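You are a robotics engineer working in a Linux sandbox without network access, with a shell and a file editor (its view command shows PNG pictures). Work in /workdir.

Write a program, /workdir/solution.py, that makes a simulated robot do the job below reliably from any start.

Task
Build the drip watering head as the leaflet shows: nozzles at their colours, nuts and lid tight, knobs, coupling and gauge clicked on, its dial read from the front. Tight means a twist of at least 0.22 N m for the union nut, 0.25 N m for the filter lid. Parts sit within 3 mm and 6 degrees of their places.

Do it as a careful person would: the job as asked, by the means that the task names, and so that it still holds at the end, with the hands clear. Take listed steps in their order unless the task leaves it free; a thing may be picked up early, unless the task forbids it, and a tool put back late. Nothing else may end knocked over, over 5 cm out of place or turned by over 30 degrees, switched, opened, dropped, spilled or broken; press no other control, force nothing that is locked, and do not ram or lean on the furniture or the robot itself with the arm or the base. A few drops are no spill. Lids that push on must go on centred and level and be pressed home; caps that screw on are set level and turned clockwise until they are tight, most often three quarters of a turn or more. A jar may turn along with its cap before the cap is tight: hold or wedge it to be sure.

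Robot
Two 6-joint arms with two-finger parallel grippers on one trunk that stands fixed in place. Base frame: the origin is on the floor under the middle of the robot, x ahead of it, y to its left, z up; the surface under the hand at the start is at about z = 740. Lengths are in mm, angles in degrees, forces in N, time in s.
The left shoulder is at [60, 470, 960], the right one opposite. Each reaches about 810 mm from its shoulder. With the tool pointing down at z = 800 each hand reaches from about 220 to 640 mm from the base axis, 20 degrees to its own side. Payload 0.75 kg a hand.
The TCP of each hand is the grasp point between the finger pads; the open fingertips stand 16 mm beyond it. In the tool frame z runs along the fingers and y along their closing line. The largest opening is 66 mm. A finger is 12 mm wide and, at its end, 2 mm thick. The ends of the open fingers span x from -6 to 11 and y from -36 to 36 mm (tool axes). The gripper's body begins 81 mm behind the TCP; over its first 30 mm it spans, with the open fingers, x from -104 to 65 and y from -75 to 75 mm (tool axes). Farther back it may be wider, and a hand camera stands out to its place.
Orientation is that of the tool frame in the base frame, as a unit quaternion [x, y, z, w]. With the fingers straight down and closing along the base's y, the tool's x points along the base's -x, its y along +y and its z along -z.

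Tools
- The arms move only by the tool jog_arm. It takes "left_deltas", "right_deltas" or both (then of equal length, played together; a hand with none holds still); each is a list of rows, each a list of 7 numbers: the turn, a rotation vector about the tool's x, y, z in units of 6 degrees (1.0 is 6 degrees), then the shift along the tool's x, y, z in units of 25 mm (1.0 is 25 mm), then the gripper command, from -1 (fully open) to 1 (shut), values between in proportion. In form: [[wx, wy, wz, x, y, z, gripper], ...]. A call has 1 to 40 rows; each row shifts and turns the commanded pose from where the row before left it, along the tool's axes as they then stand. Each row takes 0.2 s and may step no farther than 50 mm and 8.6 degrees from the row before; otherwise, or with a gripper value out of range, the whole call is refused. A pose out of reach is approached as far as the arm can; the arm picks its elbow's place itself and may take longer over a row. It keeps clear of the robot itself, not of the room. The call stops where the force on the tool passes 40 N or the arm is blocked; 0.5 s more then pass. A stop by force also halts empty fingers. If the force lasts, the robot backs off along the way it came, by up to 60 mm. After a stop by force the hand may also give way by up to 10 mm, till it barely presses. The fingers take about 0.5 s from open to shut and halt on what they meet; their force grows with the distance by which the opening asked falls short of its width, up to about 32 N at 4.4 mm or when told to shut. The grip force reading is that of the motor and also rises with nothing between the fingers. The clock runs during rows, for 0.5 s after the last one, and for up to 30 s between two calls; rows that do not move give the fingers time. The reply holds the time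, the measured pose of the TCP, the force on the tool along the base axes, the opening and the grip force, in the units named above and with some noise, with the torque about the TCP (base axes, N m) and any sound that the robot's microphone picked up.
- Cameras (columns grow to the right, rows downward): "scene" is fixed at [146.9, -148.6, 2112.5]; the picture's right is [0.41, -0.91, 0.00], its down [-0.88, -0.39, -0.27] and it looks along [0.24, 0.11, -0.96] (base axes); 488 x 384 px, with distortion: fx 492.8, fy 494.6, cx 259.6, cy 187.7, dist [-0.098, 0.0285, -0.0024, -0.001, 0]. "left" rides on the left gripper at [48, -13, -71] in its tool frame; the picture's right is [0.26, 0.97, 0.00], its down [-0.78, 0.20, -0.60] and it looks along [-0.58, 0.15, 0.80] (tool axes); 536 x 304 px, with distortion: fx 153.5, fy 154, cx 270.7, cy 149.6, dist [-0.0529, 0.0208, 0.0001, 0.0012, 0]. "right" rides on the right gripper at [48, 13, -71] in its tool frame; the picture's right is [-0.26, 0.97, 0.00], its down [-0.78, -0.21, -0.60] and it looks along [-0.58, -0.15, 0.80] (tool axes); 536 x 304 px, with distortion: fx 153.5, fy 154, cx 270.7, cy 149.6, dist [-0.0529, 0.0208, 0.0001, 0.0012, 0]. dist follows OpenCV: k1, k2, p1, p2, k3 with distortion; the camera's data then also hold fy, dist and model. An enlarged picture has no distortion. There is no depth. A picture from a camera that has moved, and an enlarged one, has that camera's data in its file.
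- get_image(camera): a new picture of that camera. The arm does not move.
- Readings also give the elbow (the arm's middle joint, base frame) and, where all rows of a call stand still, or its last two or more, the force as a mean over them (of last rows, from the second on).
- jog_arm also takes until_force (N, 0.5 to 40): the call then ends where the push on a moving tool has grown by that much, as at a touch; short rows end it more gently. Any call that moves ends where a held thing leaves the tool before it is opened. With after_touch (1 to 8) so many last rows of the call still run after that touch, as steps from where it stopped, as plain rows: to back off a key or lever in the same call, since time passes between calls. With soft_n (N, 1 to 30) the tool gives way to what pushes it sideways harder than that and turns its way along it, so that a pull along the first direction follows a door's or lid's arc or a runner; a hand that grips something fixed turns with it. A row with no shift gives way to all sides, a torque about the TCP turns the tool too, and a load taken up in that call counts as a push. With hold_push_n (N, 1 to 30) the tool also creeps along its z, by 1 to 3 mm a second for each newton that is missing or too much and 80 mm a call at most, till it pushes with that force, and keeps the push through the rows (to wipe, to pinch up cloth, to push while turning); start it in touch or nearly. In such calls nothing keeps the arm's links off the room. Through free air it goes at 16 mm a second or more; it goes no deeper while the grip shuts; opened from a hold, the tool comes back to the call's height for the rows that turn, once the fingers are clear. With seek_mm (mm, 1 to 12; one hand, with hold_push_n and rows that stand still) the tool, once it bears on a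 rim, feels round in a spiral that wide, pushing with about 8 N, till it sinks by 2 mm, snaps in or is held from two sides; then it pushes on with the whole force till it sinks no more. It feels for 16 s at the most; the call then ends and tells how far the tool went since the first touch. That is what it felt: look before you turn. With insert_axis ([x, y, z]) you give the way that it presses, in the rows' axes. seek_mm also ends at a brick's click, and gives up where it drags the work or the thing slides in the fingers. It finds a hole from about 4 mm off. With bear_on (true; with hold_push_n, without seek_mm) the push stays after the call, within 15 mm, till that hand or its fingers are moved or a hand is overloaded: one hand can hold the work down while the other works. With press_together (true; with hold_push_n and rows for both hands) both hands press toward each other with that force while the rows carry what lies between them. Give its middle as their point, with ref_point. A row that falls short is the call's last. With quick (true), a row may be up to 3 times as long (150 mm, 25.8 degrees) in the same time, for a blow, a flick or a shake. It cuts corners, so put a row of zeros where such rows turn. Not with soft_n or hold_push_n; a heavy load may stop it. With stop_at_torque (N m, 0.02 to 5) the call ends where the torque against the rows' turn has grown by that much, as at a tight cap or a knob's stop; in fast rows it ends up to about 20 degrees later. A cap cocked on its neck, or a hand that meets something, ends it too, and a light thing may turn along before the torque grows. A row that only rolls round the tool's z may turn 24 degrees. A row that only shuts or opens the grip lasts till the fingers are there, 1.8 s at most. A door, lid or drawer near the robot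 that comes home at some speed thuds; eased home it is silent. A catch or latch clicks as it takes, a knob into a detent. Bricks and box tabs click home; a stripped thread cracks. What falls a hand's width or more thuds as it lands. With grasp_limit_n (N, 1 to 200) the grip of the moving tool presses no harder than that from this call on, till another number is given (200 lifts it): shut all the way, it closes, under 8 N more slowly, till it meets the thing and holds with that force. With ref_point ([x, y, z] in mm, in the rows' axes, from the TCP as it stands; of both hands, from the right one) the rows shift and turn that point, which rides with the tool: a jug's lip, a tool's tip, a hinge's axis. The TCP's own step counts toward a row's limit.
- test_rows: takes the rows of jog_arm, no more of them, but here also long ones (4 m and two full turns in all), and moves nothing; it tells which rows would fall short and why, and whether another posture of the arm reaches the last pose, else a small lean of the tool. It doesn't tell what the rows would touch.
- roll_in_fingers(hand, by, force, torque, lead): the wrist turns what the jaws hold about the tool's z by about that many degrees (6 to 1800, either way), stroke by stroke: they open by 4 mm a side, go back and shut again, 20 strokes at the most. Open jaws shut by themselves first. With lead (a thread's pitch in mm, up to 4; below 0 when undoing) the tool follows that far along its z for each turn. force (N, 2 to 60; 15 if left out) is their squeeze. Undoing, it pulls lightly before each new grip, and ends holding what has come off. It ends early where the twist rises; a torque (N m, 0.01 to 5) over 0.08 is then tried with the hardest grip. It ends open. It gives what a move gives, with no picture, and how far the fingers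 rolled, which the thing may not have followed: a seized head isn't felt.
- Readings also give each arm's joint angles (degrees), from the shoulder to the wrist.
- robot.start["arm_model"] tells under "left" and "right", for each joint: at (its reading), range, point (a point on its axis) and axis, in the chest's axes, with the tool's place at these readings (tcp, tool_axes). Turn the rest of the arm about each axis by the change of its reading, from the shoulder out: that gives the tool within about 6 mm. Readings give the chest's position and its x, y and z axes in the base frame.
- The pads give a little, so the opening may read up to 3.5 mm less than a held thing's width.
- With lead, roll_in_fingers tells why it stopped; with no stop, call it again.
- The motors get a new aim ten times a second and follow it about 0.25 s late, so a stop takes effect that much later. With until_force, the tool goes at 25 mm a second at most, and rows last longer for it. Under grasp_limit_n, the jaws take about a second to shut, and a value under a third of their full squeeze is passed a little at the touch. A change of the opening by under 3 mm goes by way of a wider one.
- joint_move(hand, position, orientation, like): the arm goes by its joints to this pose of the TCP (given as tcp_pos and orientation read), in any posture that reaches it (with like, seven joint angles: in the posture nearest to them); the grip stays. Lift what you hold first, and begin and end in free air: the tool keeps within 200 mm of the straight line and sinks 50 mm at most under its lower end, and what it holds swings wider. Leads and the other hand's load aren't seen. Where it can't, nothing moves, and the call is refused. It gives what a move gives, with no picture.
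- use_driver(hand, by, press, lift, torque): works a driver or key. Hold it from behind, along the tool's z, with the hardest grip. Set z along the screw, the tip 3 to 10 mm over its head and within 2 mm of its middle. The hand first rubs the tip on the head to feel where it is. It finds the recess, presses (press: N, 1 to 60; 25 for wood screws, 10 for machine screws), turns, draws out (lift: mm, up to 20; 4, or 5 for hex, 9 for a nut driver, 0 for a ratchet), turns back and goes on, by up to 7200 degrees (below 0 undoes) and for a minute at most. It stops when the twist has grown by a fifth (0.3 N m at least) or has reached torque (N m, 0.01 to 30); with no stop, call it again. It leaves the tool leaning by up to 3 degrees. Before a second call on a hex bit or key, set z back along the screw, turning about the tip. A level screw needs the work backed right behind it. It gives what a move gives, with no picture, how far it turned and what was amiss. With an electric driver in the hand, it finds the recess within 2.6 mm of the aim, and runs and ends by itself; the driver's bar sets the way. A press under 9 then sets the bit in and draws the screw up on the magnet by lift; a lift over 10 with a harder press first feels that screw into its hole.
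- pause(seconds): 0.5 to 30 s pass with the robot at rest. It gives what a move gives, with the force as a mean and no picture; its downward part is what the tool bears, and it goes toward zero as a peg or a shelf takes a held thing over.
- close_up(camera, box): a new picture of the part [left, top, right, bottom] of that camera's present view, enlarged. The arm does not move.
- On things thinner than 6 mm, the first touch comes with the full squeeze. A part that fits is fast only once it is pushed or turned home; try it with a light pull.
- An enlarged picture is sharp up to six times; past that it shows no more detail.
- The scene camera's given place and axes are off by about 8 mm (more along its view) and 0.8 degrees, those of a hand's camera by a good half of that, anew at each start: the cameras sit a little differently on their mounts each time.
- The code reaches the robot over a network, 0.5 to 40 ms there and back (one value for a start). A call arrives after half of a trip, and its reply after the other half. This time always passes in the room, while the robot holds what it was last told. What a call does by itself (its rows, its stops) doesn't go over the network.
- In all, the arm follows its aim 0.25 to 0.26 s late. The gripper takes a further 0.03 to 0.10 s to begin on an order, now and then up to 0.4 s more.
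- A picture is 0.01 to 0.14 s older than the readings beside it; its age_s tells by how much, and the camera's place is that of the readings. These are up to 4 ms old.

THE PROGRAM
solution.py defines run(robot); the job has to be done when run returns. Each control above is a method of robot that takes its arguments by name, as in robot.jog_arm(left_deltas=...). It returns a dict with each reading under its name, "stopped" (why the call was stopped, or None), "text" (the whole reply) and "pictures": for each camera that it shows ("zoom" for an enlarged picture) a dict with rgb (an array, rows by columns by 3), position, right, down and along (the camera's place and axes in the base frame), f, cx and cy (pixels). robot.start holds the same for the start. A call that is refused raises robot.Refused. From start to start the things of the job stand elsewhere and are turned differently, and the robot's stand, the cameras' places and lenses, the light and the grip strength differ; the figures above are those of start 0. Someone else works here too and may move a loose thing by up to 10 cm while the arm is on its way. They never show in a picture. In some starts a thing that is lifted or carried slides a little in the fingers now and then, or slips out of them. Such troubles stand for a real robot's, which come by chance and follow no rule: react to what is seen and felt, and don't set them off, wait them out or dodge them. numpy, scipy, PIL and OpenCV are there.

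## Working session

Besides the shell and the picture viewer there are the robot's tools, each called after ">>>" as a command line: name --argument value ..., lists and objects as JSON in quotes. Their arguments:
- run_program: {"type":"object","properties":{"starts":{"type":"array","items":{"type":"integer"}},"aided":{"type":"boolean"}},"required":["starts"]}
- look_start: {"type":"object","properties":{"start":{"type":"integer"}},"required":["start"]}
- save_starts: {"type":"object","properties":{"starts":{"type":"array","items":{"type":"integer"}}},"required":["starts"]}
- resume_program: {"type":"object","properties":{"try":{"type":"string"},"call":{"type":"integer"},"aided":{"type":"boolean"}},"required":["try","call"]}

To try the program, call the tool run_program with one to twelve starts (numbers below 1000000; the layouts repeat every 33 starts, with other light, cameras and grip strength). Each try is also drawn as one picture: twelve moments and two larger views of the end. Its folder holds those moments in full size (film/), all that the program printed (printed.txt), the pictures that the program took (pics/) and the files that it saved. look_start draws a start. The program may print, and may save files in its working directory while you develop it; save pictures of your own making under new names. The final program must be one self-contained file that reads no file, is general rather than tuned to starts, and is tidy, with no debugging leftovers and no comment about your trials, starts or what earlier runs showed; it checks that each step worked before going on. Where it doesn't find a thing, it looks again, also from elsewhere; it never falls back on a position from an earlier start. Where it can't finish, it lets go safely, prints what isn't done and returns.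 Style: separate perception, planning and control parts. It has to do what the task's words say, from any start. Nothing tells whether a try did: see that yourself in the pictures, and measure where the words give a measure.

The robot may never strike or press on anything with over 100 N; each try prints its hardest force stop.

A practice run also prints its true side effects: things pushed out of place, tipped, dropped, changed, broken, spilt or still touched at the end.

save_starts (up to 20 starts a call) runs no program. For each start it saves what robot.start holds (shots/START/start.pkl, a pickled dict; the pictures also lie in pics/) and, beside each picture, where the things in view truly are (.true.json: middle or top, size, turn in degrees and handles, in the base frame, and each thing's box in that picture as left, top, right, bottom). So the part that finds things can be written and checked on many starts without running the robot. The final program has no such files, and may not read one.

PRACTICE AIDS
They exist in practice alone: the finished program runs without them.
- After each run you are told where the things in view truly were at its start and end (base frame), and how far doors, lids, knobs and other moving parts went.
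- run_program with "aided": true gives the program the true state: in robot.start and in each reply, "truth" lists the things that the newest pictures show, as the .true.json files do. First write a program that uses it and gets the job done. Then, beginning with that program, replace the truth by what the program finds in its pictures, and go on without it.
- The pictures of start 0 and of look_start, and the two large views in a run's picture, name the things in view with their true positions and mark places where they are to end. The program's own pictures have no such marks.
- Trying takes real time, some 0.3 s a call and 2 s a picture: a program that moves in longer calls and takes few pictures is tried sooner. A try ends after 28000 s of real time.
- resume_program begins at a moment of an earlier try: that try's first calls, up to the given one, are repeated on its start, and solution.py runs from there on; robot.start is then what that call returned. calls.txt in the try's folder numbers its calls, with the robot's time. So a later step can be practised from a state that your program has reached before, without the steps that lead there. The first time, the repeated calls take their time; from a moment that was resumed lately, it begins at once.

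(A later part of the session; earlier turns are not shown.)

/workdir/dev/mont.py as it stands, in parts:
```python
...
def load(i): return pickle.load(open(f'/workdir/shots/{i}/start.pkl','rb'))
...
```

```bash
cd /workdir/dev; cat exlib.py; echo ------; cat kin0.py; echo ------; cat edge0.py
```

```text
import numpy as np, cv2, time, pickle, os
from scipy.spatial.transform import Rotation as Rot
np.set_printoptions(precision=2,suppress=True,linewidth=200)
D=np.diag([-1.,1,-1])
SH={'left':np.array([60,470,960.]),'right':np.array([60,-470,960.])}
def Rz(a): return Rot.from_euler('z',a,degrees=True).as_matrix()
def Ry(a): return Rot.from_euler('y',a,degrees=True).as_matrix()
def Rx(a): return Rot.from_euler('x',a,degrees=True).as_matrix()
def tool(yaw,pitch=0): return Rz(yaw)@Ry(-pitch)@D
def azim(h,p): return np.degrees(np.arctan2(p[1]-SH[h][1],p[0]-SH[h][0]))
class Ex:
    def __init__(s,robot):
        s.robot=robot; s.r=robot.start; s.log=[('start',{},dict(robot.start))]
        s.cmd={h:s.pose(h) for h in SH}; s.g={h:-1 for h in SH}; s.t0=time.time()
    def pose(s,h): return np.array(s.r[h+'_tcp_pos']),Rot.from_quat(s.r[h+'_orientation']).as_matrix()
    def call(s,name,**k):
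        r=getattr(s.robot,name)(**k)
        if 'left_tcp_pos' in r: s.r=r
        s.log.append((name,k,dict(r))); return r
    def move(s,h,p1,R1=None,g=None,step=40,still=0,quiet=False,**k):
        p0,R0=s.cmd[h]; p1=np.array(p1,float)
        if R1 is None: R1=R0
        if g is not None: s.g[h]=g
        rv=Rot.from_matrix(R0.T@R1).as_rotvec(degrees=True)
        n=int(max(1,np.ceil(np.linalg.norm(p1-p0)/step),np.ceil(np.linalg.norm(rv)/8)))
        rows=[];R=R0
        for i in range(n):
            rows.append(list(rv/n/6)+list(R.T@(p1-p0)/n/25)+[s.g[h]]); R=R@Rot.from_rotvec(rv/n,degrees=True).as_matrix()
        rows+=[[0]*6+[s.g[h]]]*still
        s.cmd[h]=(p1,R1)
        r=s.call('jog_arm',**{h+'_deltas':rows},**k)
        if not quiet: s.show(h)
        return r
    def show(s,h):
        p,R=s.pose(h); r=s.r
        print(h[0],r['time_s'],p,'err',p-s.cmd[h][0],Rot.from_matrix(R@s.cmd[h][1].T).as_rotvec(degrees=True),'F',r[h+'_wrist_force'],r[h+'_torque'],'gap',r[h+'_finger_gap'],r[h+'_grasp_force'],r['stopped'],{k:v for k,v in r.items() if not k.startswith(('left','right','chest','text','time_s','truth','pictures','stopped'))})
    def truth(s,name): return [t for t in s.robot.start['truth'] if t['name']==name]
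    def save(s):
        pickle.dump(s.log,open('log.pkl','wb')); print('real',time.time()-s.t0,time.strftime('%X'))
def project(pic,P):
    P=np.atleast_2d(P)-pic['position']; X=np.c_[P@pic['right'],P@pic['down'],P@pic['along']]
    K=np.array([[pic['f'],0,pic['cx']],[0,pic.get('fy',pic['f']),pic['cy']],[0,0,1]])
    return cv2.projectPoints(X,np.zeros(3),np.zeros(3),K,np.array(pic.get('dist',[0]*5),float))[0][:,0]
def zoom_at(e,cam,pic,P,half):
    u=project(pic,P)[0]; H,W=pic['rgb'].shape[:2]
    hw=half*pic['f']/((np.array(P)-pic['position'])@pic['along']); hh=hw*H/W
    b=[max(0,u[0]-hw),max(0,u[1]-hh),min(W,u[0]+hw),min(H,u[1]+hh)]
    try: return e.call('close_up',camera=cam,box=[int(round(x)) for x in b])
    except e.robot.Refused as x: print('refused',x,b)
def campic(e,h):
    p0=e.robot.start['pictures'][h]; s=e.robot.start
    t0=np.array(s[h+'_tcp_pos']);R0=Rot.from_quat(s[h+'_orientation']).as_matrix(); t,R=e.pose(h); Q=R@R0.T
    p=dict(p0); p['position']=t+Q@(p0['position']-t0)
    for k in('right','down','along'): p[k]=Q@p0[k]
    return p
def zoom_pts(e,h,P,pad=8):
    u=project(campic(e,h),P); b=np.r_[np.maximum(u.min(0)-pad,0),np.minimum(u.max(0)+pad,[536,304])]
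    try: return e.call('close_up',camera=h,box=[int(round(x)) for x in b])
    except e.robot.Refused as x: print('refused',x,b)
------
import numpy as np,pickle
from scipy.spatial.transform import Rotation as Rot
np.set_printoptions(precision=2,suppress=True,linewidth=200)
J=[0,1,3,4,5,6]
class Kin:
    def __init__(s,start,h):
        m=start['arm_model'][h]; c=np.array([0,0,960.])
        s.q0=np.array(m['at'])[J]; s.P=np.array(m['point'])[J]+c; s.A=np.array(m['axis'])[J]; s.A/=np.linalg.norm(s.A,axis=1)[:,None]
        s.p=np.array(m['tcp'])+c; s.R=Rot.from_matrix(np.array(m['tool_axes']).T).as_matrix()
    def fk(s,q,jac=False):
        R=np.eye(3);t=np.zeros(3);ax=[];pt=[]
        for a,p,d in zip(s.A,s.P,np.radians(q-s.q0)):
            ax.append(R@a);pt.append(R@p+t)
            Q=Rot.from_rotvec(a*d).as_matrix(); t=t+R@(p-Q@p); R=R@Q
        p=R@s.p+t; R=R@s.R
        if not jac: return p,R
        ax=np.array(ax);pt=np.array(pt)
        return p,R,np.vstack([np.cross(ax,p-pt).T,ax.T])
    def ik(s,p,R,q):
        q=q.copy()
        for i in range(20):
            p1,R1,Jm=s.fk(q,True); e=np.r_[p-p1,Rot.from_matrix(R@R1.T).as_rotvec()]
            q+=np.degrees(np.linalg.solve(Jm,e))
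        return q
if __name__=='__main__':
    st=pickle.load(open('shots/0/start.pkl','rb')); L=pickle.load(open('runs/005_start0/log.pkl','rb'))
    k=Kin(st,'left')
    print(k.fk(np.array([0,0,90,0,90,0.])))
    q=np.zeros(6);R=np.eye(3);t=np.zeros(3)
    for a,p,d in zip(k.A,k.P,np.radians(q-k.q0)):
        print(R@a,R@p+t); Q=Rot.from_rotvec(a*d).as_matrix(); t=t+R@(p-Q@p); R=R@Q
    print(k.fk(q))
    p=np.array(st['left_tcp_pos']);R=Rot.from_quat(st['left_orientation']).as_matrix()
    for n,a,r in L:
        if 'left_deltas' in a and n=='jog_arm':
            for row in a['left_deltas']:
                p=p+R@np.array(row[3:6])*25; R=R@Rot.from_rotvec(np.array(row[:3])*6,degrees=True).as_matrix()
            qm=np.array(r['left_joint angles'])[J]; qc=k.ik(p,R,qm)
            qr=k.ik(np.array(r['left_tcp_pos']),Rot.from_quat(r['left_orientation']).as_matrix(),qm)
            p1,R1,Jm=k.fk(qm,True); Jm[:3]/=1000
            tau=Jm.T@np.r_[r['left_wrist_force'],r['left_torque']]
            print(qc,qr-qc,tau,p1-r['left_tcp_pos'])
------
import numpy as np, cv2, pickle
from scipy.spatial.transform import Rotation as Rot
np.set_printoptions(precision=2,suppress=True,linewidth=200)
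def rot(v): return cv2.Rodrigues(np.asarray(v,float))[0]
def logr(R): return Rot.from_matrix(R).as_rotvec()
def T(R=np.eye(3),p=(0,0,0)):
    M=np.eye(4);M[:3,:3]=R;M[:3,3]=p;return M
def inv(M): return T(M[:3,:3].T,-M[:3,:3].T@M[:3,3])
def ap(M,P): return np.asarray(P,float)@M[:3,:3].T+M[:3,3]
def Rz(a): return rot([0,0,np.radians(a)])
class View:
    def __init__(s,pic):
        s.rgb=pic['rgb']; s.f=pic['f']; s.c=np.array([pic['cx'],pic['cy']])
        s.pose=T(Rot.from_matrix(np.c_[pic['right'],pic['down'],pic['along']]).as_matrix(),pic['position'])
        s.img=cv2.GaussianBlur(s.rgb.astype(np.float32),(0,0),0.8); s.size=np.array(s.rgb.shape[1::-1])
    def px(s,P): return P[...,:2]/np.maximum(P[...,2:],1)*s.f+s.c
class Shape:
    def __init__(s): s.circles=[];s.walls=[];s.lines=[];s.pipes=[];s.solids=[]
    def sample(s,eye,step,counts=None):
        P=[];Tn=[];cn=[]
        def cnt(L):
            n=counts[len(cn)] if counts is not None else max(2,int(L/step)); cn.append(n); return n
        def line(a,b):
            n=cnt(np.linalg.norm(b-a)); t=(np.arange(n)+.5)/n
            P.append(a+t[:,None]*(b-a)); Tn.append(np.tile((b-a)/np.linalg.norm(b-a),(n,1)))
        for x,y,z,r in s.circles:
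            n=cnt(max(2*np.pi*r,12*step)); a=np.arange(n)*2*np.pi/n
            P.append(np.c_[x+r*np.cos(a),y+r*np.sin(a),np.full(n,z)]); Tn.append(np.c_[-np.sin(a),np.cos(a),0*a])
        for x,y,r0,z0,r1,z1 in s.walls:
            d=eye-[x,y,z0]; c=(r0+d[2]*(r1-r0)/(z1-z0))/np.hypot(*d[:2]); 
            for sg in(-1,1):
                a=np.arctan2(d[1],d[0])+sg*np.arccos(np.clip(c,-1,1)); e=np.array([np.cos(a),np.sin(a),0])
                line(np.array([x,y,z0])+r0*e,np.array([x,y,z1])+r1*e)
        for a,b,r in s.pipes:
            a=np.array(a,float);b=np.array(b,float);k=(b-a)/np.linalg.norm(b-a); d=eye-a; d=d-k*(d@k); L=np.linalg.norm(d); d/=L; c=min(r/L,1)
            for sg in(-1,1):
                e=c*d+sg*np.sqrt(1-c*c)*np.cross(k,d); line(a+r*e,b+r*e)
        for a,b in s.lines: line(np.array(a,float),np.array(b,float))
        return np.vstack(P),np.vstack(Tn),cn
    def hidden(s,P,eye,shrink=0.4):
        A=np.array([c[0] for c in s.solids],float);B=np.array([c[1] for c in s.solids],float);r=np.array([c[2] for c in s.solids])-shrink
        L=np.linalg.norm(B-A,axis=1);K=(B-A)/L[:,None]; O=eye-A; Dr=P-eye
        ok=(O*K).sum(1); dk=Dr@K.T; a=(Dr*Dr).sum(1)[:,None]-dk**2+1e-9; b=Dr@O.T-dk*ok; c=(O*O).sum(1)-ok**2-r**2
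        disc=b*b-a*c; sq=np.sqrt(np.maximum(disc,0)); dk=np.where(abs(dk)<1e-6,1e-6,dk)
        t0=(shrink-ok)/dk;t1=(L-shrink-ok)/dk
        lo=np.maximum((-b-sq)/a,np.minimum(t0,t1));hi=np.minimum((-b+sq)/a,np.maximum(t0,t1))
        return ((disc>0)&(lo<hi)&(lo<1)&(hi>0)).any(1)
def peaks(v,u,n,reach):
    s=np.arange(-reach-2,reach+3,dtype=np.float32); t=n[:,::-1]*[1,-1]
    acc=0
    for k in(-1.5,0,1.5):
        m=(u[:,None]+k*t[:,None]+s[None,:,None]*n[:,None]).astype(np.float32)
        acc=acc+cv2.remap(v.img,m[...,0],m[...,1],cv2.INTER_LINEAR,borderMode=cv2.BORDER_REPLICATE)
    g=np.linalg.norm(acc[:,2:]-acc[:,:-2],axis=2)/6
    l,c,r=g[:,:-2],g[:,1:-1],g[:,2:]
    pk=(c>=l)&(c>r)&(c>2.5)
    pos=s[2:-2]+np.where(pk,0.5*(l-r)/np.minimum(l-2*c+r,-1e-6),0)
    return pos,np.where(pk,c,0)
def contour(v,shape,X,mask=None,gap=5):
    eye=inv(X)[:3,3]; step=gap*max(np.linalg.norm(X[:3,3]),50)/v.f
    P,Tn,cn=shape.sample(eye,step); C=ap(X,P); u=v.px(C)
    ok=(C[:,2]>10)&(u>3).all(1)&(u<v.size-4).all(1)
    ok[ok]=~shape.hidden(P[ok],eye)
    if mask is not None: ok[ok]=~mask[u[ok,1].astype(int),u[ok,0].astype(int)]
    t=v.px(ap(X,P+0.1*Tn))-u; t/=np.linalg.norm(t,axis=1)[:,None]+1e-12
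    return P,u,t[:,::-1]*[1,-1],ok,cn
def fit(v,shape,X,mask=None,sig=(6,4,2.5,1.5,1,0.8)):
    for sg in sig:
        P,u,n,ok,cn=contour(v,shape,X,mask); P,u,n=P[ok],u[ok],n[ok]
        if len(P)<20: return X,0,None
        pos,g=peaks(v,u,n,int(3*sg)+1); s=g/(g+8)
        for it in range(4):
            C=ap(X,P); d=((v.px(C)-u)*n).sum(1)
            w=s*np.exp(-0.5*((pos-d[:,None])/sg)**2); W=w.sum(1); e=(w*pos).sum(1)/(W+1e-9)-d; W=W/(W+0.2)
            a=v.f/C[:,2:]*np.c_[n,-(n*C[:,:2]).sum(1)/C[:,2]]
            J=np.c_[a,np.cross(C-X[:3,3],a)]; H=J.T@(J*W[:,None]); dx=np.linalg.solve(H+np.diag([.01]*3+[100]*3),J.T@(W*e))
            X=T(rot(dx[3:])@X[:3,:3],X[:3,3]+dx[:3])
    return X,float((w.max(1)>0.15).mean()),H
def search(v,shape,X,mask=None,reach=0.16,turns=(-6,-3,0,3,6)):
    k=min(1,130/v.f); im=cv2.resize(v.img,None,fx=k,fy=k,interpolation=cv2.INTER_AREA)
    gx=cv2.Sobel(im,-1,1,0)/8;gy=cv2.Sobel(im,-1,0,1)/8; R=int(reach*v.f*k); M=[]
    tot=np.linalg.norm(np.dstack([gx,gy]),axis=2)
    for a in np.arange(8)*np.pi/8:
        g=np.linalg.norm(gx*np.cos(a)+gy*np.sin(a),axis=2); m=(g/(tot+1e-3))**6*tot/(tot+12); M.append(np.pad(cv2.GaussianBlur(m-0.3*tot/(tot+12),(0,0),1.0),R))
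    M=np.array(M,np.float32); best=(-1e9,None); Wn=np.lib.stride_tricks.sliding_window_view(M,(2*R+1,2*R+1),axis=(1,2))
    for a in turns:
        ax=X[:3,3]/np.linalg.norm(X[:3,3]); X1=T(rot(ax*np.radians(a)))@X
        P,u,n,ok,cn=contour(v,shape,X1,mask,gap=3/k); u=((u[ok]+.5)*k).astype(int).clip(0,np.array(im.shape[1::-1])-1); b=np.round(np.arctan2(n[ok,1],n[ok,0])/np.pi*8).astype(int)%8
        S=Wn[b,u[:,1],u[:,0]].mean(0); j,i=np.unravel_index(S.argmax(),S.shape)
        if S.max()>best[0]:
            c=(u/k).mean(0); r0=np.r_[(c-v.c)/v.f,1]; r1=np.r_[(c+np.array([i-R,j-R])/k-v.c)/v.f,1]
            best=(S.max(),T(rot(np.cross(r0,r1)/np.linalg.norm(r0)/np.linalg.norm(r1)))@X1)
    return best[1]
def draw(v,shape,X,mask=None,sc=2,im=None,col=(0,255,0)):
    if im is None: im=cv2.resize(v.rgb[:,:,::-1],None,fx=sc,fy=sc,interpolation=cv2.INTER_CUBIC)
    P,u,n,ok,cn=contour(v,shape,X,mask,gap=3)
    for p in u[ok]: cv2.circle(im,tuple(np.round(((p+.5)*sc-.5)*16).astype(int)),8,col,-1,cv2.LINE_AA,4)
    return im
PAR=dict(zt=15,cx=80,yo=-58,ys=2,yh=66,ro=13,zo=54,ri=10.7,rob=12.5,zob=42,rv=16,zv=45,rs=4,zs=55,rc=15,zc=45,rcs=7,zcs=62,rg=15,zg=45,rgs=5,zgs=58,rn=24,rni=20.5,zn=79,rh=28,zh=62,rhb=27,zp=28,rp=11,rq=9,lw=29,ly0=-97,ly1=-77,W=120,H=100,y0=0)
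def plate(p):
    s=Shape(); g=type('g',(),p); zt=g.zt
    def post(x,y,r,z0,z1,bottom=True,top=True):
        s.walls.append((x,y,r,z0,r,z1-.5)); s.solids.append(((x,y,z0-1),(x,y,z1),r))
        if top: s.circles.append((x,y,z1,r))
        if bottom: s.circles.append((x,y,z0,r))
    for x in(-g.cx,0,g.cx):
        post(x,g.yo,g.rob,zt,g.zob,top=False); post(x,g.yo,g.ro,g.zob,g.zo); s.circles.append((x,g.yo,g.zo,g.ri))
        post(x,g.ys,g.rv,zt,g.zv); post(x,g.ys,g.rs,g.zv,g.zs)
        s.pipes.append(((x,g.yo,g.zp),(x,g.ys,g.zp),g.rq))
        c=[(x-g.lw,g.ly0,zt),(x+g.lw,g.ly0,zt),(x+g.lw,g.ly1,zt),(x-g.lw,g.ly1,zt)]
        s.lines+=[(c[i],c[(i+1)%4]) for i in range(1,4)]
    post(-g.cx,g.yh,g.rc,zt,g.zc);post(-g.cx,g.yh,g.rcs,g.zc,g.zcs)
    post(g.cx,g.yh,g.rg,zt,g.zg);post(g.cx,g.yh,g.rgs,g.zg,g.zgs)
    post(0,g.yh,g.rhb,zt,40,top=False);post(0,g.yh,g.rh,40,g.zh,bottom=False);post(0,g.yh,g.rn,g.zh,g.zn,bottom=False); s.circles.append((0,g.yh,g.zn,g.rni))
    s.pipes+=[((-g.cx,g.ys,g.zp),(g.cx,g.ys,g.zp),g.rp),((-g.cx,g.yh,g.zp),(g.cx,g.yh,g.zp),g.rp),((0,g.ys,g.zp),(0,g.yh,g.zp),g.rp)]
    s.solids+=s.pipes
    c=[(-g.W,-g.H,zt-.5),(g.W,-g.H,zt-.5),(g.W,g.H,zt-.5),(-g.W,g.H,zt-.5)]; s.lines+=[(c[i],c[(i+1)%4]) for i in range(4)]
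    return s
def bundle(obs,build,par,fixed,sg=1.2,iters=4,priors=None):
    """obs: list of [view,X,mask]; refines shape parameters and poses"""
    keys=[k for k in par if k not in fixed]
    for it in range(iters):
        sh=build(par); shs=[build({**par,k:par[k]+.05}) for k in keys]; A=np.eye(len(keys))*2.;b=np.zeros(len(keys))
        for o in obs:
            v,X,mask=o[:3]; X,q,H=fit(v,sh,X,mask,sig=(sg,)); o[1]=X
            P,u,n,ok,cn=contour(v,sh,X,mask); eye=inv(X)[:3,3]; n=n[ok];u=u[ok]
            Jp=np.array([((v.px(ap(X,s2.sample(eye,1,cn)[0][ok]))-u)*n).sum(1)/.05 for s2 in shs]).T
            pos,g=peaks(v,u,n,int(3*sg)+1); w=g/(g+8)*np.exp(-.5*(pos/sg)**2); W=w.sum(1); e=(w*pos).sum(1)/(W+1e-9); W=W/(W+.2)
            C=ap(X,P[ok]); a=v.f/C[:,2:]*np.c_[n,-(n*C[:,:2]).sum(1)/C[:,2]]; J=np.c_[a,np.cross(C-X[:3,3],a)]
            H=J.T@(J*W[:,None])+np.diag([.01]*3+[100]*3); B=J.T@(Jp*W[:,None]); 
            A+=Jp.T@(Jp*W[:,None])-B.T@np.linalg.solve(H,B); b+=Jp.T@(W*e)-B.T@np.linalg.solve(H,J.T@(W*e))
        d=np.linalg.solve(A,b); par={**par,**{k:par[k]+x for k,x in zip(keys,d)}}
    print({k:round(float(x),2) for k,x in par.items()}); return par
```

View /workdir/start0/pics/000_scene.png

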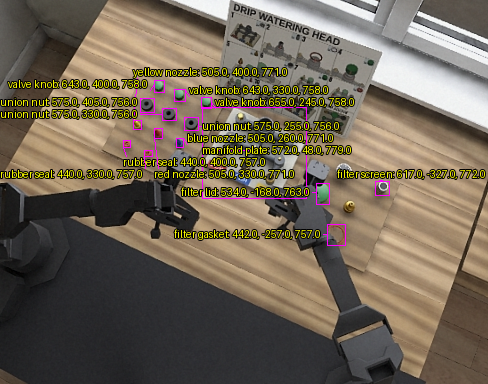

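```bash
cd /workdir; ls runs/006_start0 runs/006_start0/pics runs/004_start7/pics runs/005_start0/pics; cat dev/ex5.py; cat dev/cal1.py; cat dev/fr1.py; cat dev/tile.py; cat shots/0/pics/*scene*.true.json | python3 -c "import json,sys; d=json.load(sys.stdin); print(json.dumps(d)[:3500])"
```

```text
runs/004_start7/pics:
000_left.json
000_left.png
000_right.json
000_right.png
000_scene.json
000_scene.png
001_zoom.json
001_zoom.png
002_zoom.json
002_zoom.png
003_zoom.json
003_zoom.png
004_zoom.json
004_zoom.png
005_zoom.json
005_zoom.png
006_zoom.json
006_zoom.png
007_zoom.json
007_zoom.png
008_zoom.json
008_zoom.png

runs/005_start0/pics:
000_left.json
000_left.png
000_right.json
000_right.png
000_scene.json
000_scene.png
055_left.json
055_left.png
056_left.json
056_left.png
057_left.json
057_left.png
058_zoom.json
058_zoom.png
059_scene.json
059_scene.png

runs/006_start0:
calls.txt
film
film.png
log.pkl
pics
printed.txt
solution.py

runs/006_start0/pics:
000_left.json
000_left.png
000_right.json
000_right.png
000_scene.json
000_scene.png
004_scene.json
004_scene.png
005_zoom.json
005_zoom.png
006_zoom.json
006_zoom.png
007_zoom.json
007_zoom.png
008_zoom.json
008_zoom.png
009_zoom.json
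009_zoom.png
010_zoom.json
010_zoom.png
011_zoom.json
011_zoom.png
012_zoom.json
012_zoom.png
013_zoom.json
013_zoom.png
014_zoom.json
014_zoom.png
015_zoom.json
015_zoom.png
016_zoom.json
016_zoom.png
017_zoom.json
017_zoom.png
def run(robot):
    e=Ex(robot); h='left'
    t=e.truth('manifold plate')[0]; c=np.r_[t['centre'][:2],740.]
    W=lambda P: np.array(P,float)@Rz(t['yaw']).T+c
    def tr(): 
        r=e.call('get_image',camera='scene'); print([(t['centre'],t['yaw'],t['tilt']) for t in r['truth'] if t['name']=='manifold plate'])
    e.move('right',[300,-400,1000],tool(0),quiet=True)
    p=W([0,1.6,48]); R=tool(azim(h,p),18)
    e.move(h,p+[-20,20,150],R);e.move(h,p+[0,0,50],R);e.move(h,p,R,step=10,still=2); e.call('close_up',camera=h,box=[170,80,370,200])
    e.move(h,p,R,g=1,still=3); tr()
    for i in range(6):
        p=p+[-20,0,0]; e.move(h,p,tool(azim(h,p),18-3*i),step=5); tr()
    R=e.cmd[h][1]
    for i in range(3):
        R=Rz(-20)@R; e.move(h,p,R); tr()
    e.move(h,p+[0,0,30],R,step=5);tr(); e.call('pause',seconds=2); e.show(h)
    e.move(h,p,R,step=5);tr()
    e.move(h,p,R,g=-.5,still=3);e.move(h,p+[0,0,100],R);tr()
    e.save()
import sys;sys.path.insert(0,'dev')
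from edge0 import *
from kin0 import Kin,J
out=pickle.load(open('dev/cal.pkl','rb'))
def skew(v): return np.array([[0,-v[2],v[1]],[v[2],0,-v[0]],[-v[1],v[0],0]])
for s in(11,44,29):
  L=pickle.load(open(f'runs/007_start{s}/log.pkl','rb')); st=L[0][2]
  for mode in('off','flex','flex+back'):
    A=[];b=[];tags=[]
    for hi,h in enumerate(('left','right')):
        k=Kin(st,h); qp=None; bl=np.zeros(6)
        for o in out:
            if o['s']!=s or o['h']!=h: continue
            q=np.array(o['r'][h+'_joint angles'])[J]
            if qp is not None: bl=np.where(abs(q-qp)>0.25,np.sign(q-qp),bl)
            qp=q
            if o['q']<0.88: continue
            p,R,Jm=k.fk(q,True); tcp=np.array(o['r'][h+'_tcp_pos'])
            E=o['W']@inv(o['X'])@inv(o['cam']); y=np.r_[ap(E,tcp)-tcp,logr(E[:3,:3])]
            wr=p-200*R[:,2]; rad=lambda x,y: (x-y)[:2]@((wr-k.P[1])[:2]/np.linalg.norm((wr-k.P[1])[:2]))
            el=np.array(o['r'][h+'_elbow']); com=p-130*R[:,2]-15*R[:,0]
            tq=lambda j,pts: sum(m*np.cross(x-pj[j],[0,0,-9.81e-3])@Jm[3:,j] for m,x in pts)
            pj={1:k.P[1],2:el,4:wr,3:wr}
            ms=[(0.9,(k.P[1]+el)/2+0.2*(el-k.P[1])),(0.9,(el+wr)/2),(0.9,com)]
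            G=np.c_[Jm[:,1]*tq(1,ms),Jm[:,2]*tq(2,ms[1:]),Jm[:,3]*tq(3,ms[2:]),Jm[:,4]*tq(4,ms[2:])]
            c=o['cam'][:3,3]
            M=np.block([[R,skew(c-tcp)@R],[np.zeros((3,3)),R]])
            blk=np.c_[Jm*np.pi/180,M*[1,1,1,*[np.pi/180]*3],G*np.pi/180*(mode!='off'),Jm*bl*np.pi/180*(mode=='flex+back')]
            a=np.zeros((6,47)); a[:,22*hi:22*hi+22]=blk
            a[0,44]=a[1,45]=-1; a[:,46]=-np.r_[np.cross([0,0,1],tcp-o['W'][:3,3]),0,0,1]*np.pi/180
            w=np.array([1/.2]*3+[57/.08]*3); A.append(a*w[:,None]);b.append(y*w);tags.append(h)
    A=np.vstack(A);b=np.hstack(b); pr=np.r_[np.tile([3]*6+[4]*3+[.5]*3+[1]*4+[.5]*6,2),.4,.4,.4]
    W=np.ones(len(b))
    for it in range(5):
        x=np.linalg.solve(A.T@(A*W[:,None])+np.diag(1/pr**2),A.T@(b*W)); r=b-A@x; W=1/(1+(r/3)**2)
    r=r.reshape(-1,6)*([.2]*3+[.08]*3)
    print(s,mode,'res',np.median(abs(r),0)*1.48,x[44:])
    for hi in(0,1): print('   off',x[22*hi:22*hi+6],'cam',x[22*hi+6:22*hi+12],'flex',x[22*hi+12:22*hi+16],'back',x[22*hi+16:22*hi+22])
import sys;sys.path.insert(0,'dev')
from edge0 import *
from kin0 import Kin,J
def fuse(k,r,h):
    q=np.array(r[h+'_joint angles'])[J]; p,R,Jm=k.fk(q,True)
    e=np.r_[(np.array(r[h+'_tcp_pos'])-p)/.1,logr(Rot.from_quat(r[h+'_orientation']).as_matrix()@R.T)/.001]
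    A=Jm*np.pi/180/np.array([.1]*3+[.001]*3)[:,None]
    return q+np.linalg.solve(A.T@A+np.eye(6)/.04**2,A.T@e)
if __name__=='__main__':
  rows=[]
  for s in(11,29):
    st=pickle.load(open(f'runs/008_start{s}/log.pkl','rb'))[0][2]; rec=pickle.load(open(f'runs/008_start{s}/rec.pkl','rb'))
    for h in('left','right'):
        k=Kin(st,h); C=np.array([r[2][h] for r in rec]); Q=np.array([fuse(k,r[3],h) for r in rec]); n=np.array([r[0] for r in rec])[1:]; still=np.array([r[1] for r in rec])[1:]
        print(s,h,Q.mean(0)); ims=[]
        for j in range(6):
            x=(C[1:,j]-Q[:-1,j]); y=Q[1:,j]-Q[:-1,j]; e=Q[1:,j]-C[1:,j]
            up=y>.15;dn=y<-.15
            print('  j',j,'up e %.2f sd %.2f  down e %.2f sd %.2f'%(e[up].mean(),e[up].std(),e[dn].mean(),e[dn].std()))
            im=np.full((300,320,3),255,np.uint8); cv2.line(im,(160,0),(160,300),(200,200,200));
            for g in(-1,-.5,0,.5,1,1.5,2): cv2.line(im,(0,int(190-g*90)),(320,int(190-g*90)),(200,200,200) if g else (0,0,0))
            for a,b,nn,ss in zip(x,e,n,still): cv2.circle(im,(int(160+a*50),int(190-b*90)),2,{1:(0,0,255),3:(0,160,0),6:(255,0,0)}[nn],-1 if ss else 1)
            ims.append(im)
        rows.append(np.hstack(ims))
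  cv2.imwrite('dev/t.png',np.vstack(rows))
import cv2,numpy as np,sys
# tile.py out cols scale files...
out=sys.argv[1];cols=int(sys.argv[2]);sc=float(sys.argv[3])
import os
ims=[]
for f in sys.argv[4:]:
    im=cv2.imread(f); im=cv2.resize(im,None,fx=sc,fy=sc,interpolation=cv2.INTER_CUBIC if sc>1 else cv2.INTER_AREA)
    cv2.putText(im,os.path.basename(f)[:-4],(3,14),0,0.5,(0,255,255),1); ims.append(im)
h=max(i.shape[0] for i in ims);w=max(i.shape[1] for i in ims)
ims=[cv2.copyMakeBorder(i,0,h-i.shape[0],0,w-i.shape[1],0) for i in ims]
while len(ims)%cols: ims.append(ims[0]*0)
cv2.imwrite(out,np.vstack([np.hstack(ims[i:i+cols]) for i in range(0,len(ims),cols)]))
{"time_s": 0.0, "things": [{"name": "manifold plate", "centre": [572.0, 48.0, 779.0], "size": [240.0, 200.0, 79.0], "yaw": -92.0, "tilt": 0, "foot_top_z": [740.0, 819.0], "box": [202, 107, 306, 198]}, {"name": "rubber seal", "centre": [440.0, 400.0, 757.0], "size": [20.0, 20.0, 5.0], "yaw": -90.0, "tilt": 0, "foot_top_z": [755.0, 760.0], "box": [123, 140, 130, 147]}, {"name": "red nozzle", "centre": [505.0, 330.0, 771.0], "size": [20.0, 20.0, 46.0], "yaw": -90.0, "tilt": 0, "foot_top_z": [748.0, 794.0], "box": [154, 128, 162, 138]}, {"name": "rubber seal", "centre": [440.0, 330.0, 757.0], "size": [20.0, 20.0, 5.0], "yaw": -90.0, "tilt": 0, "foot_top_z": [755.0, 760.0], "box": [144, 150, 152, 156]}, {"name": "blue nozzle", "centre": [505.0, 260.0, 771.0], "size": [20.0, 20.0, 46.0], "yaw": -90.0, "tilt": 0, "foot_top_z": [748.0, 794.0], "box": [176, 138, 183, 147]}, {"name": "rubber seal", "centre": [440.0, 260.0, 757.0], "size": [20.0, 20.0, 5.0], "yaw": -90.0, "tilt": 0, "foot_top_z": [755.0, 760.0]}, {"name": "yellow nozzle", "centre": [505.0, 400.0, 771.0], "size": [20.0, 20.0, 46.0], "yaw": -90.0, "tilt": 0,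 "foot_top_z": [748.0, 794.0], "box": [133, 120, 141, 129]}, {"name": "filter screen", "centre": [617.0, -327.0, 772.0], "size": [28.0, 28.0, 48.0], "yaw": -9.0, "tilt": 0, "foot_top_z": [748.0, 796.0], "box": [375, 181, 389, 195]}, {"name": "filter gasket", "centre": [442.0, -257.0, 757.0], "size": [58.0, 58.0, 4.0], "yaw": -91.0, "tilt": 0, "foot_top_z": [755.0, 759.0], "box": [327, 224, 345, 245]}, {"name": "union nut", "centre": [575.0, 405.0, 756.0], "size": [36.0, 36.0, 16.0], "yaw": -90.0, "tilt": 0, "foot_top_z": [748.0, 764.0], "box": [140, 98, 154, 112]}, {"name": "valve knob", "centre": [643.0, 400.0, 758.0], "size": [28.0, 28.0, 20.0], "yaw": -90.0, "tilt": 0, "foot_top_z": [748.0, 768.0], "box": [154, 80, 164, 92]}, {"name": "union nut", "centre": [575.0, 330.0, 756.0], "size": [36.0, 36.0, 16.0], "yaw": -90.0, "tilt": 0, "foot_top_z": [748.0, 764.0], "box": [162, 108, 176, 120]}, {"name": "valve knob", "centre": [643.0, 330.0, 758.0], "size": [28.0, 28.0, 20.0], "yaw": -90.0, "tilt": 0, "foot_top_z": [748.0, 768.0], "box": [174, 89, 185, 101]}, {"name": "union nut", "centre": [575.0, 255.0, 756.0], "size": [36.0, 36.0, 16.0], "yaw": -90.0, "tilt": 0, "foot_top_z": [748.0, 764.0], "box": [184, 117, 198, 130]}, {"name": "valve knob", "centre": [655.0, 245.0, 758.0], "size": [28.0, 28.0, 20.0], "yaw": 162.0, "tilt": 0, "foot_top_z": [748.0, 768.0], "box": [201, 97, 211, 108]}, {"name": "filter lid", "centre": [534.0, -168.0, 763.0], "size": [58.0, 58.0, 30.0], "yaw": -91.0, "tilt": 0, "foot_top_z": [748.0, 778.0], "box": [316, 183, 329, 204]}]}
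```

```bash
cd /workdir; python3 dev/tile.py dev/t.png 4 0.8 runs/006_start11/pics/00[5-9]_zoom.png runs/006_start11/pics/01*_zoom.png; python3 dev/tile.py dev/t2.png 3 1 runs/004_start7/pics/*zoom.png; ls runs/007_start11/pics | head -80; cat runs/006_start11/solution.py | tail -30
```

```text
000_left.json
000_left.png
000_right.json
000_right.png
000_scene.json
000_scene.png
005_zoom.json
005_zoom.png
007_zoom.json
007_zoom.png
009_zoom.json
009_zoom.png
012_zoom.json
012_zoom.png
014_zoom.json
014_zoom.png
016_zoom.json
016_zoom.png
018_zoom.json
018_zoom.png
020_zoom.json
020_zoom.png
023_zoom.json
023_zoom.png
025_zoom.json
025_zoom.png
027_zoom.json
027_zoom.png
030_zoom.json
030_zoom.png
032_zoom.json
032_zoom.png
035_zoom.json
035_zoom.png
037_zoom.json
037_zoom.png
039_zoom.json
039_zoom.png
041_zoom.json
041_zoom.png
044_zoom.json
044_zoom.png
046_zoom.json
046_zoom.png
048_zoom.json
048_zoom.png
050_zoom.json
050_zoom.png
053_zoom.json
053_zoom.png
055_zoom.json
055_zoom.png
057_zoom.json
057_zoom.png
060_zoom.json
060_zoom.png
062_zoom.json
062_zoom.png
064_zoom.json
064_zoom.png
066_zoom.json
066_zoom.png
069_zoom.json
069_zoom.png
071_zoom.json
071_zoom.png
073_zoom.json
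073_zoom.png
076_zoom.json
076_zoom.png
078_zoom.json
078_zoom.png
080_zoom.json
080_zoom.png
083_zoom.json
083_zoom.png
085_zoom.json
085_zoom.png
087_zoom.json
087_zoom.png
        p,R=s.pose(h); r=s.r
        print(h[0],r['time_s'],p,'err',p-s.cmd[h][0],Rot.from_matrix(R@s.cmd[h][1].T).as_rotvec(degrees=True),'F',r[h+'_wrist_force'],r[h+'_torque'],'gap',r[h+'_finger_gap'],r[h+'_grasp_force'],r['stopped'],{k:v for k,v in r.items() if not k.startswith(('left','right','chest','text','time_s','truth','pictures','stopped'))})
    def truth(s,name): return [t for t in s.robot.start['truth'] if t['name']==name]
    def save(s):
        pickle.dump(s.log,open('log.pkl','wb')); print('real',time.time()-s.t0,time.strftime('%X'))
def project(pic,P):
    P=np.atleast_2d(P)-pic['position']; X=np.c_[P@pic['right'],P@pic['down'],P@pic['along']]
    K=np.array([[pic['f'],0,pic['cx']],[0,pic.get('fy',pic['f']),pic['cy']],[0,0,1]])
    return cv2.projectPoints(X,np.zeros(3),np.zeros(3),K,np.array(pic.get('dist',[0]*5),float))[0][:,0]
def zoom_at(e,cam,pic,P,half):
    u=project(pic,P)[0]; H,W=pic['rgb'].shape[:2]
    hw=half*pic['f']/((np.array(P)-pic['position'])@pic['along']); hh=hw*H/W
    b=[max(0,u[0]-hw),max(0,u[1]-hh),min(W,u[0]+hw),min(H,u[1]+hh)]
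    try: return e.call('close_up',camera=cam,box=[int(round(x)) for x in b])
    except e.robot.Refused as x: print('refused',x,b)
def run(robot):
    e=Ex(robot); print(time.strftime('%X'))
    e.move('left',[200,700,1000],tool(0)); e.move('right',[200,-700,1000],tool(0))
    pic=e.call('get_image',camera='scene')['pictures']['scene']
    c=np.array(e.truth('manifold plate')[0]['centre'])
    zoom_at(e,'scene',pic,c,190)
    for dx in(-60,60):
        for dy in(-60,60): zoom_at(e,'scene',pic,c+[dx,dy,0],100)
    lid=np.array(e.truth('filter lid')[0]['centre'])
    for d in([0,-40,0],[70,-60,0],[-70,-80,0]): zoom_at(e,'scene',pic,lid+d,90)
    zoom_at(e,'scene',pic,e.truth('filter screen')[0]['centre'],70)
    n=np.array(e.truth('red nozzle')[0]['centre'])
    for d in([-30,0,0],[100,0,0]): zoom_at(e,'scene',pic,n+d,90)
    zoom_at(e,'scene',pic,n,230);zoom_at(e,'scene',pic,lid+[0,-50,0],230)
    e.save()
```

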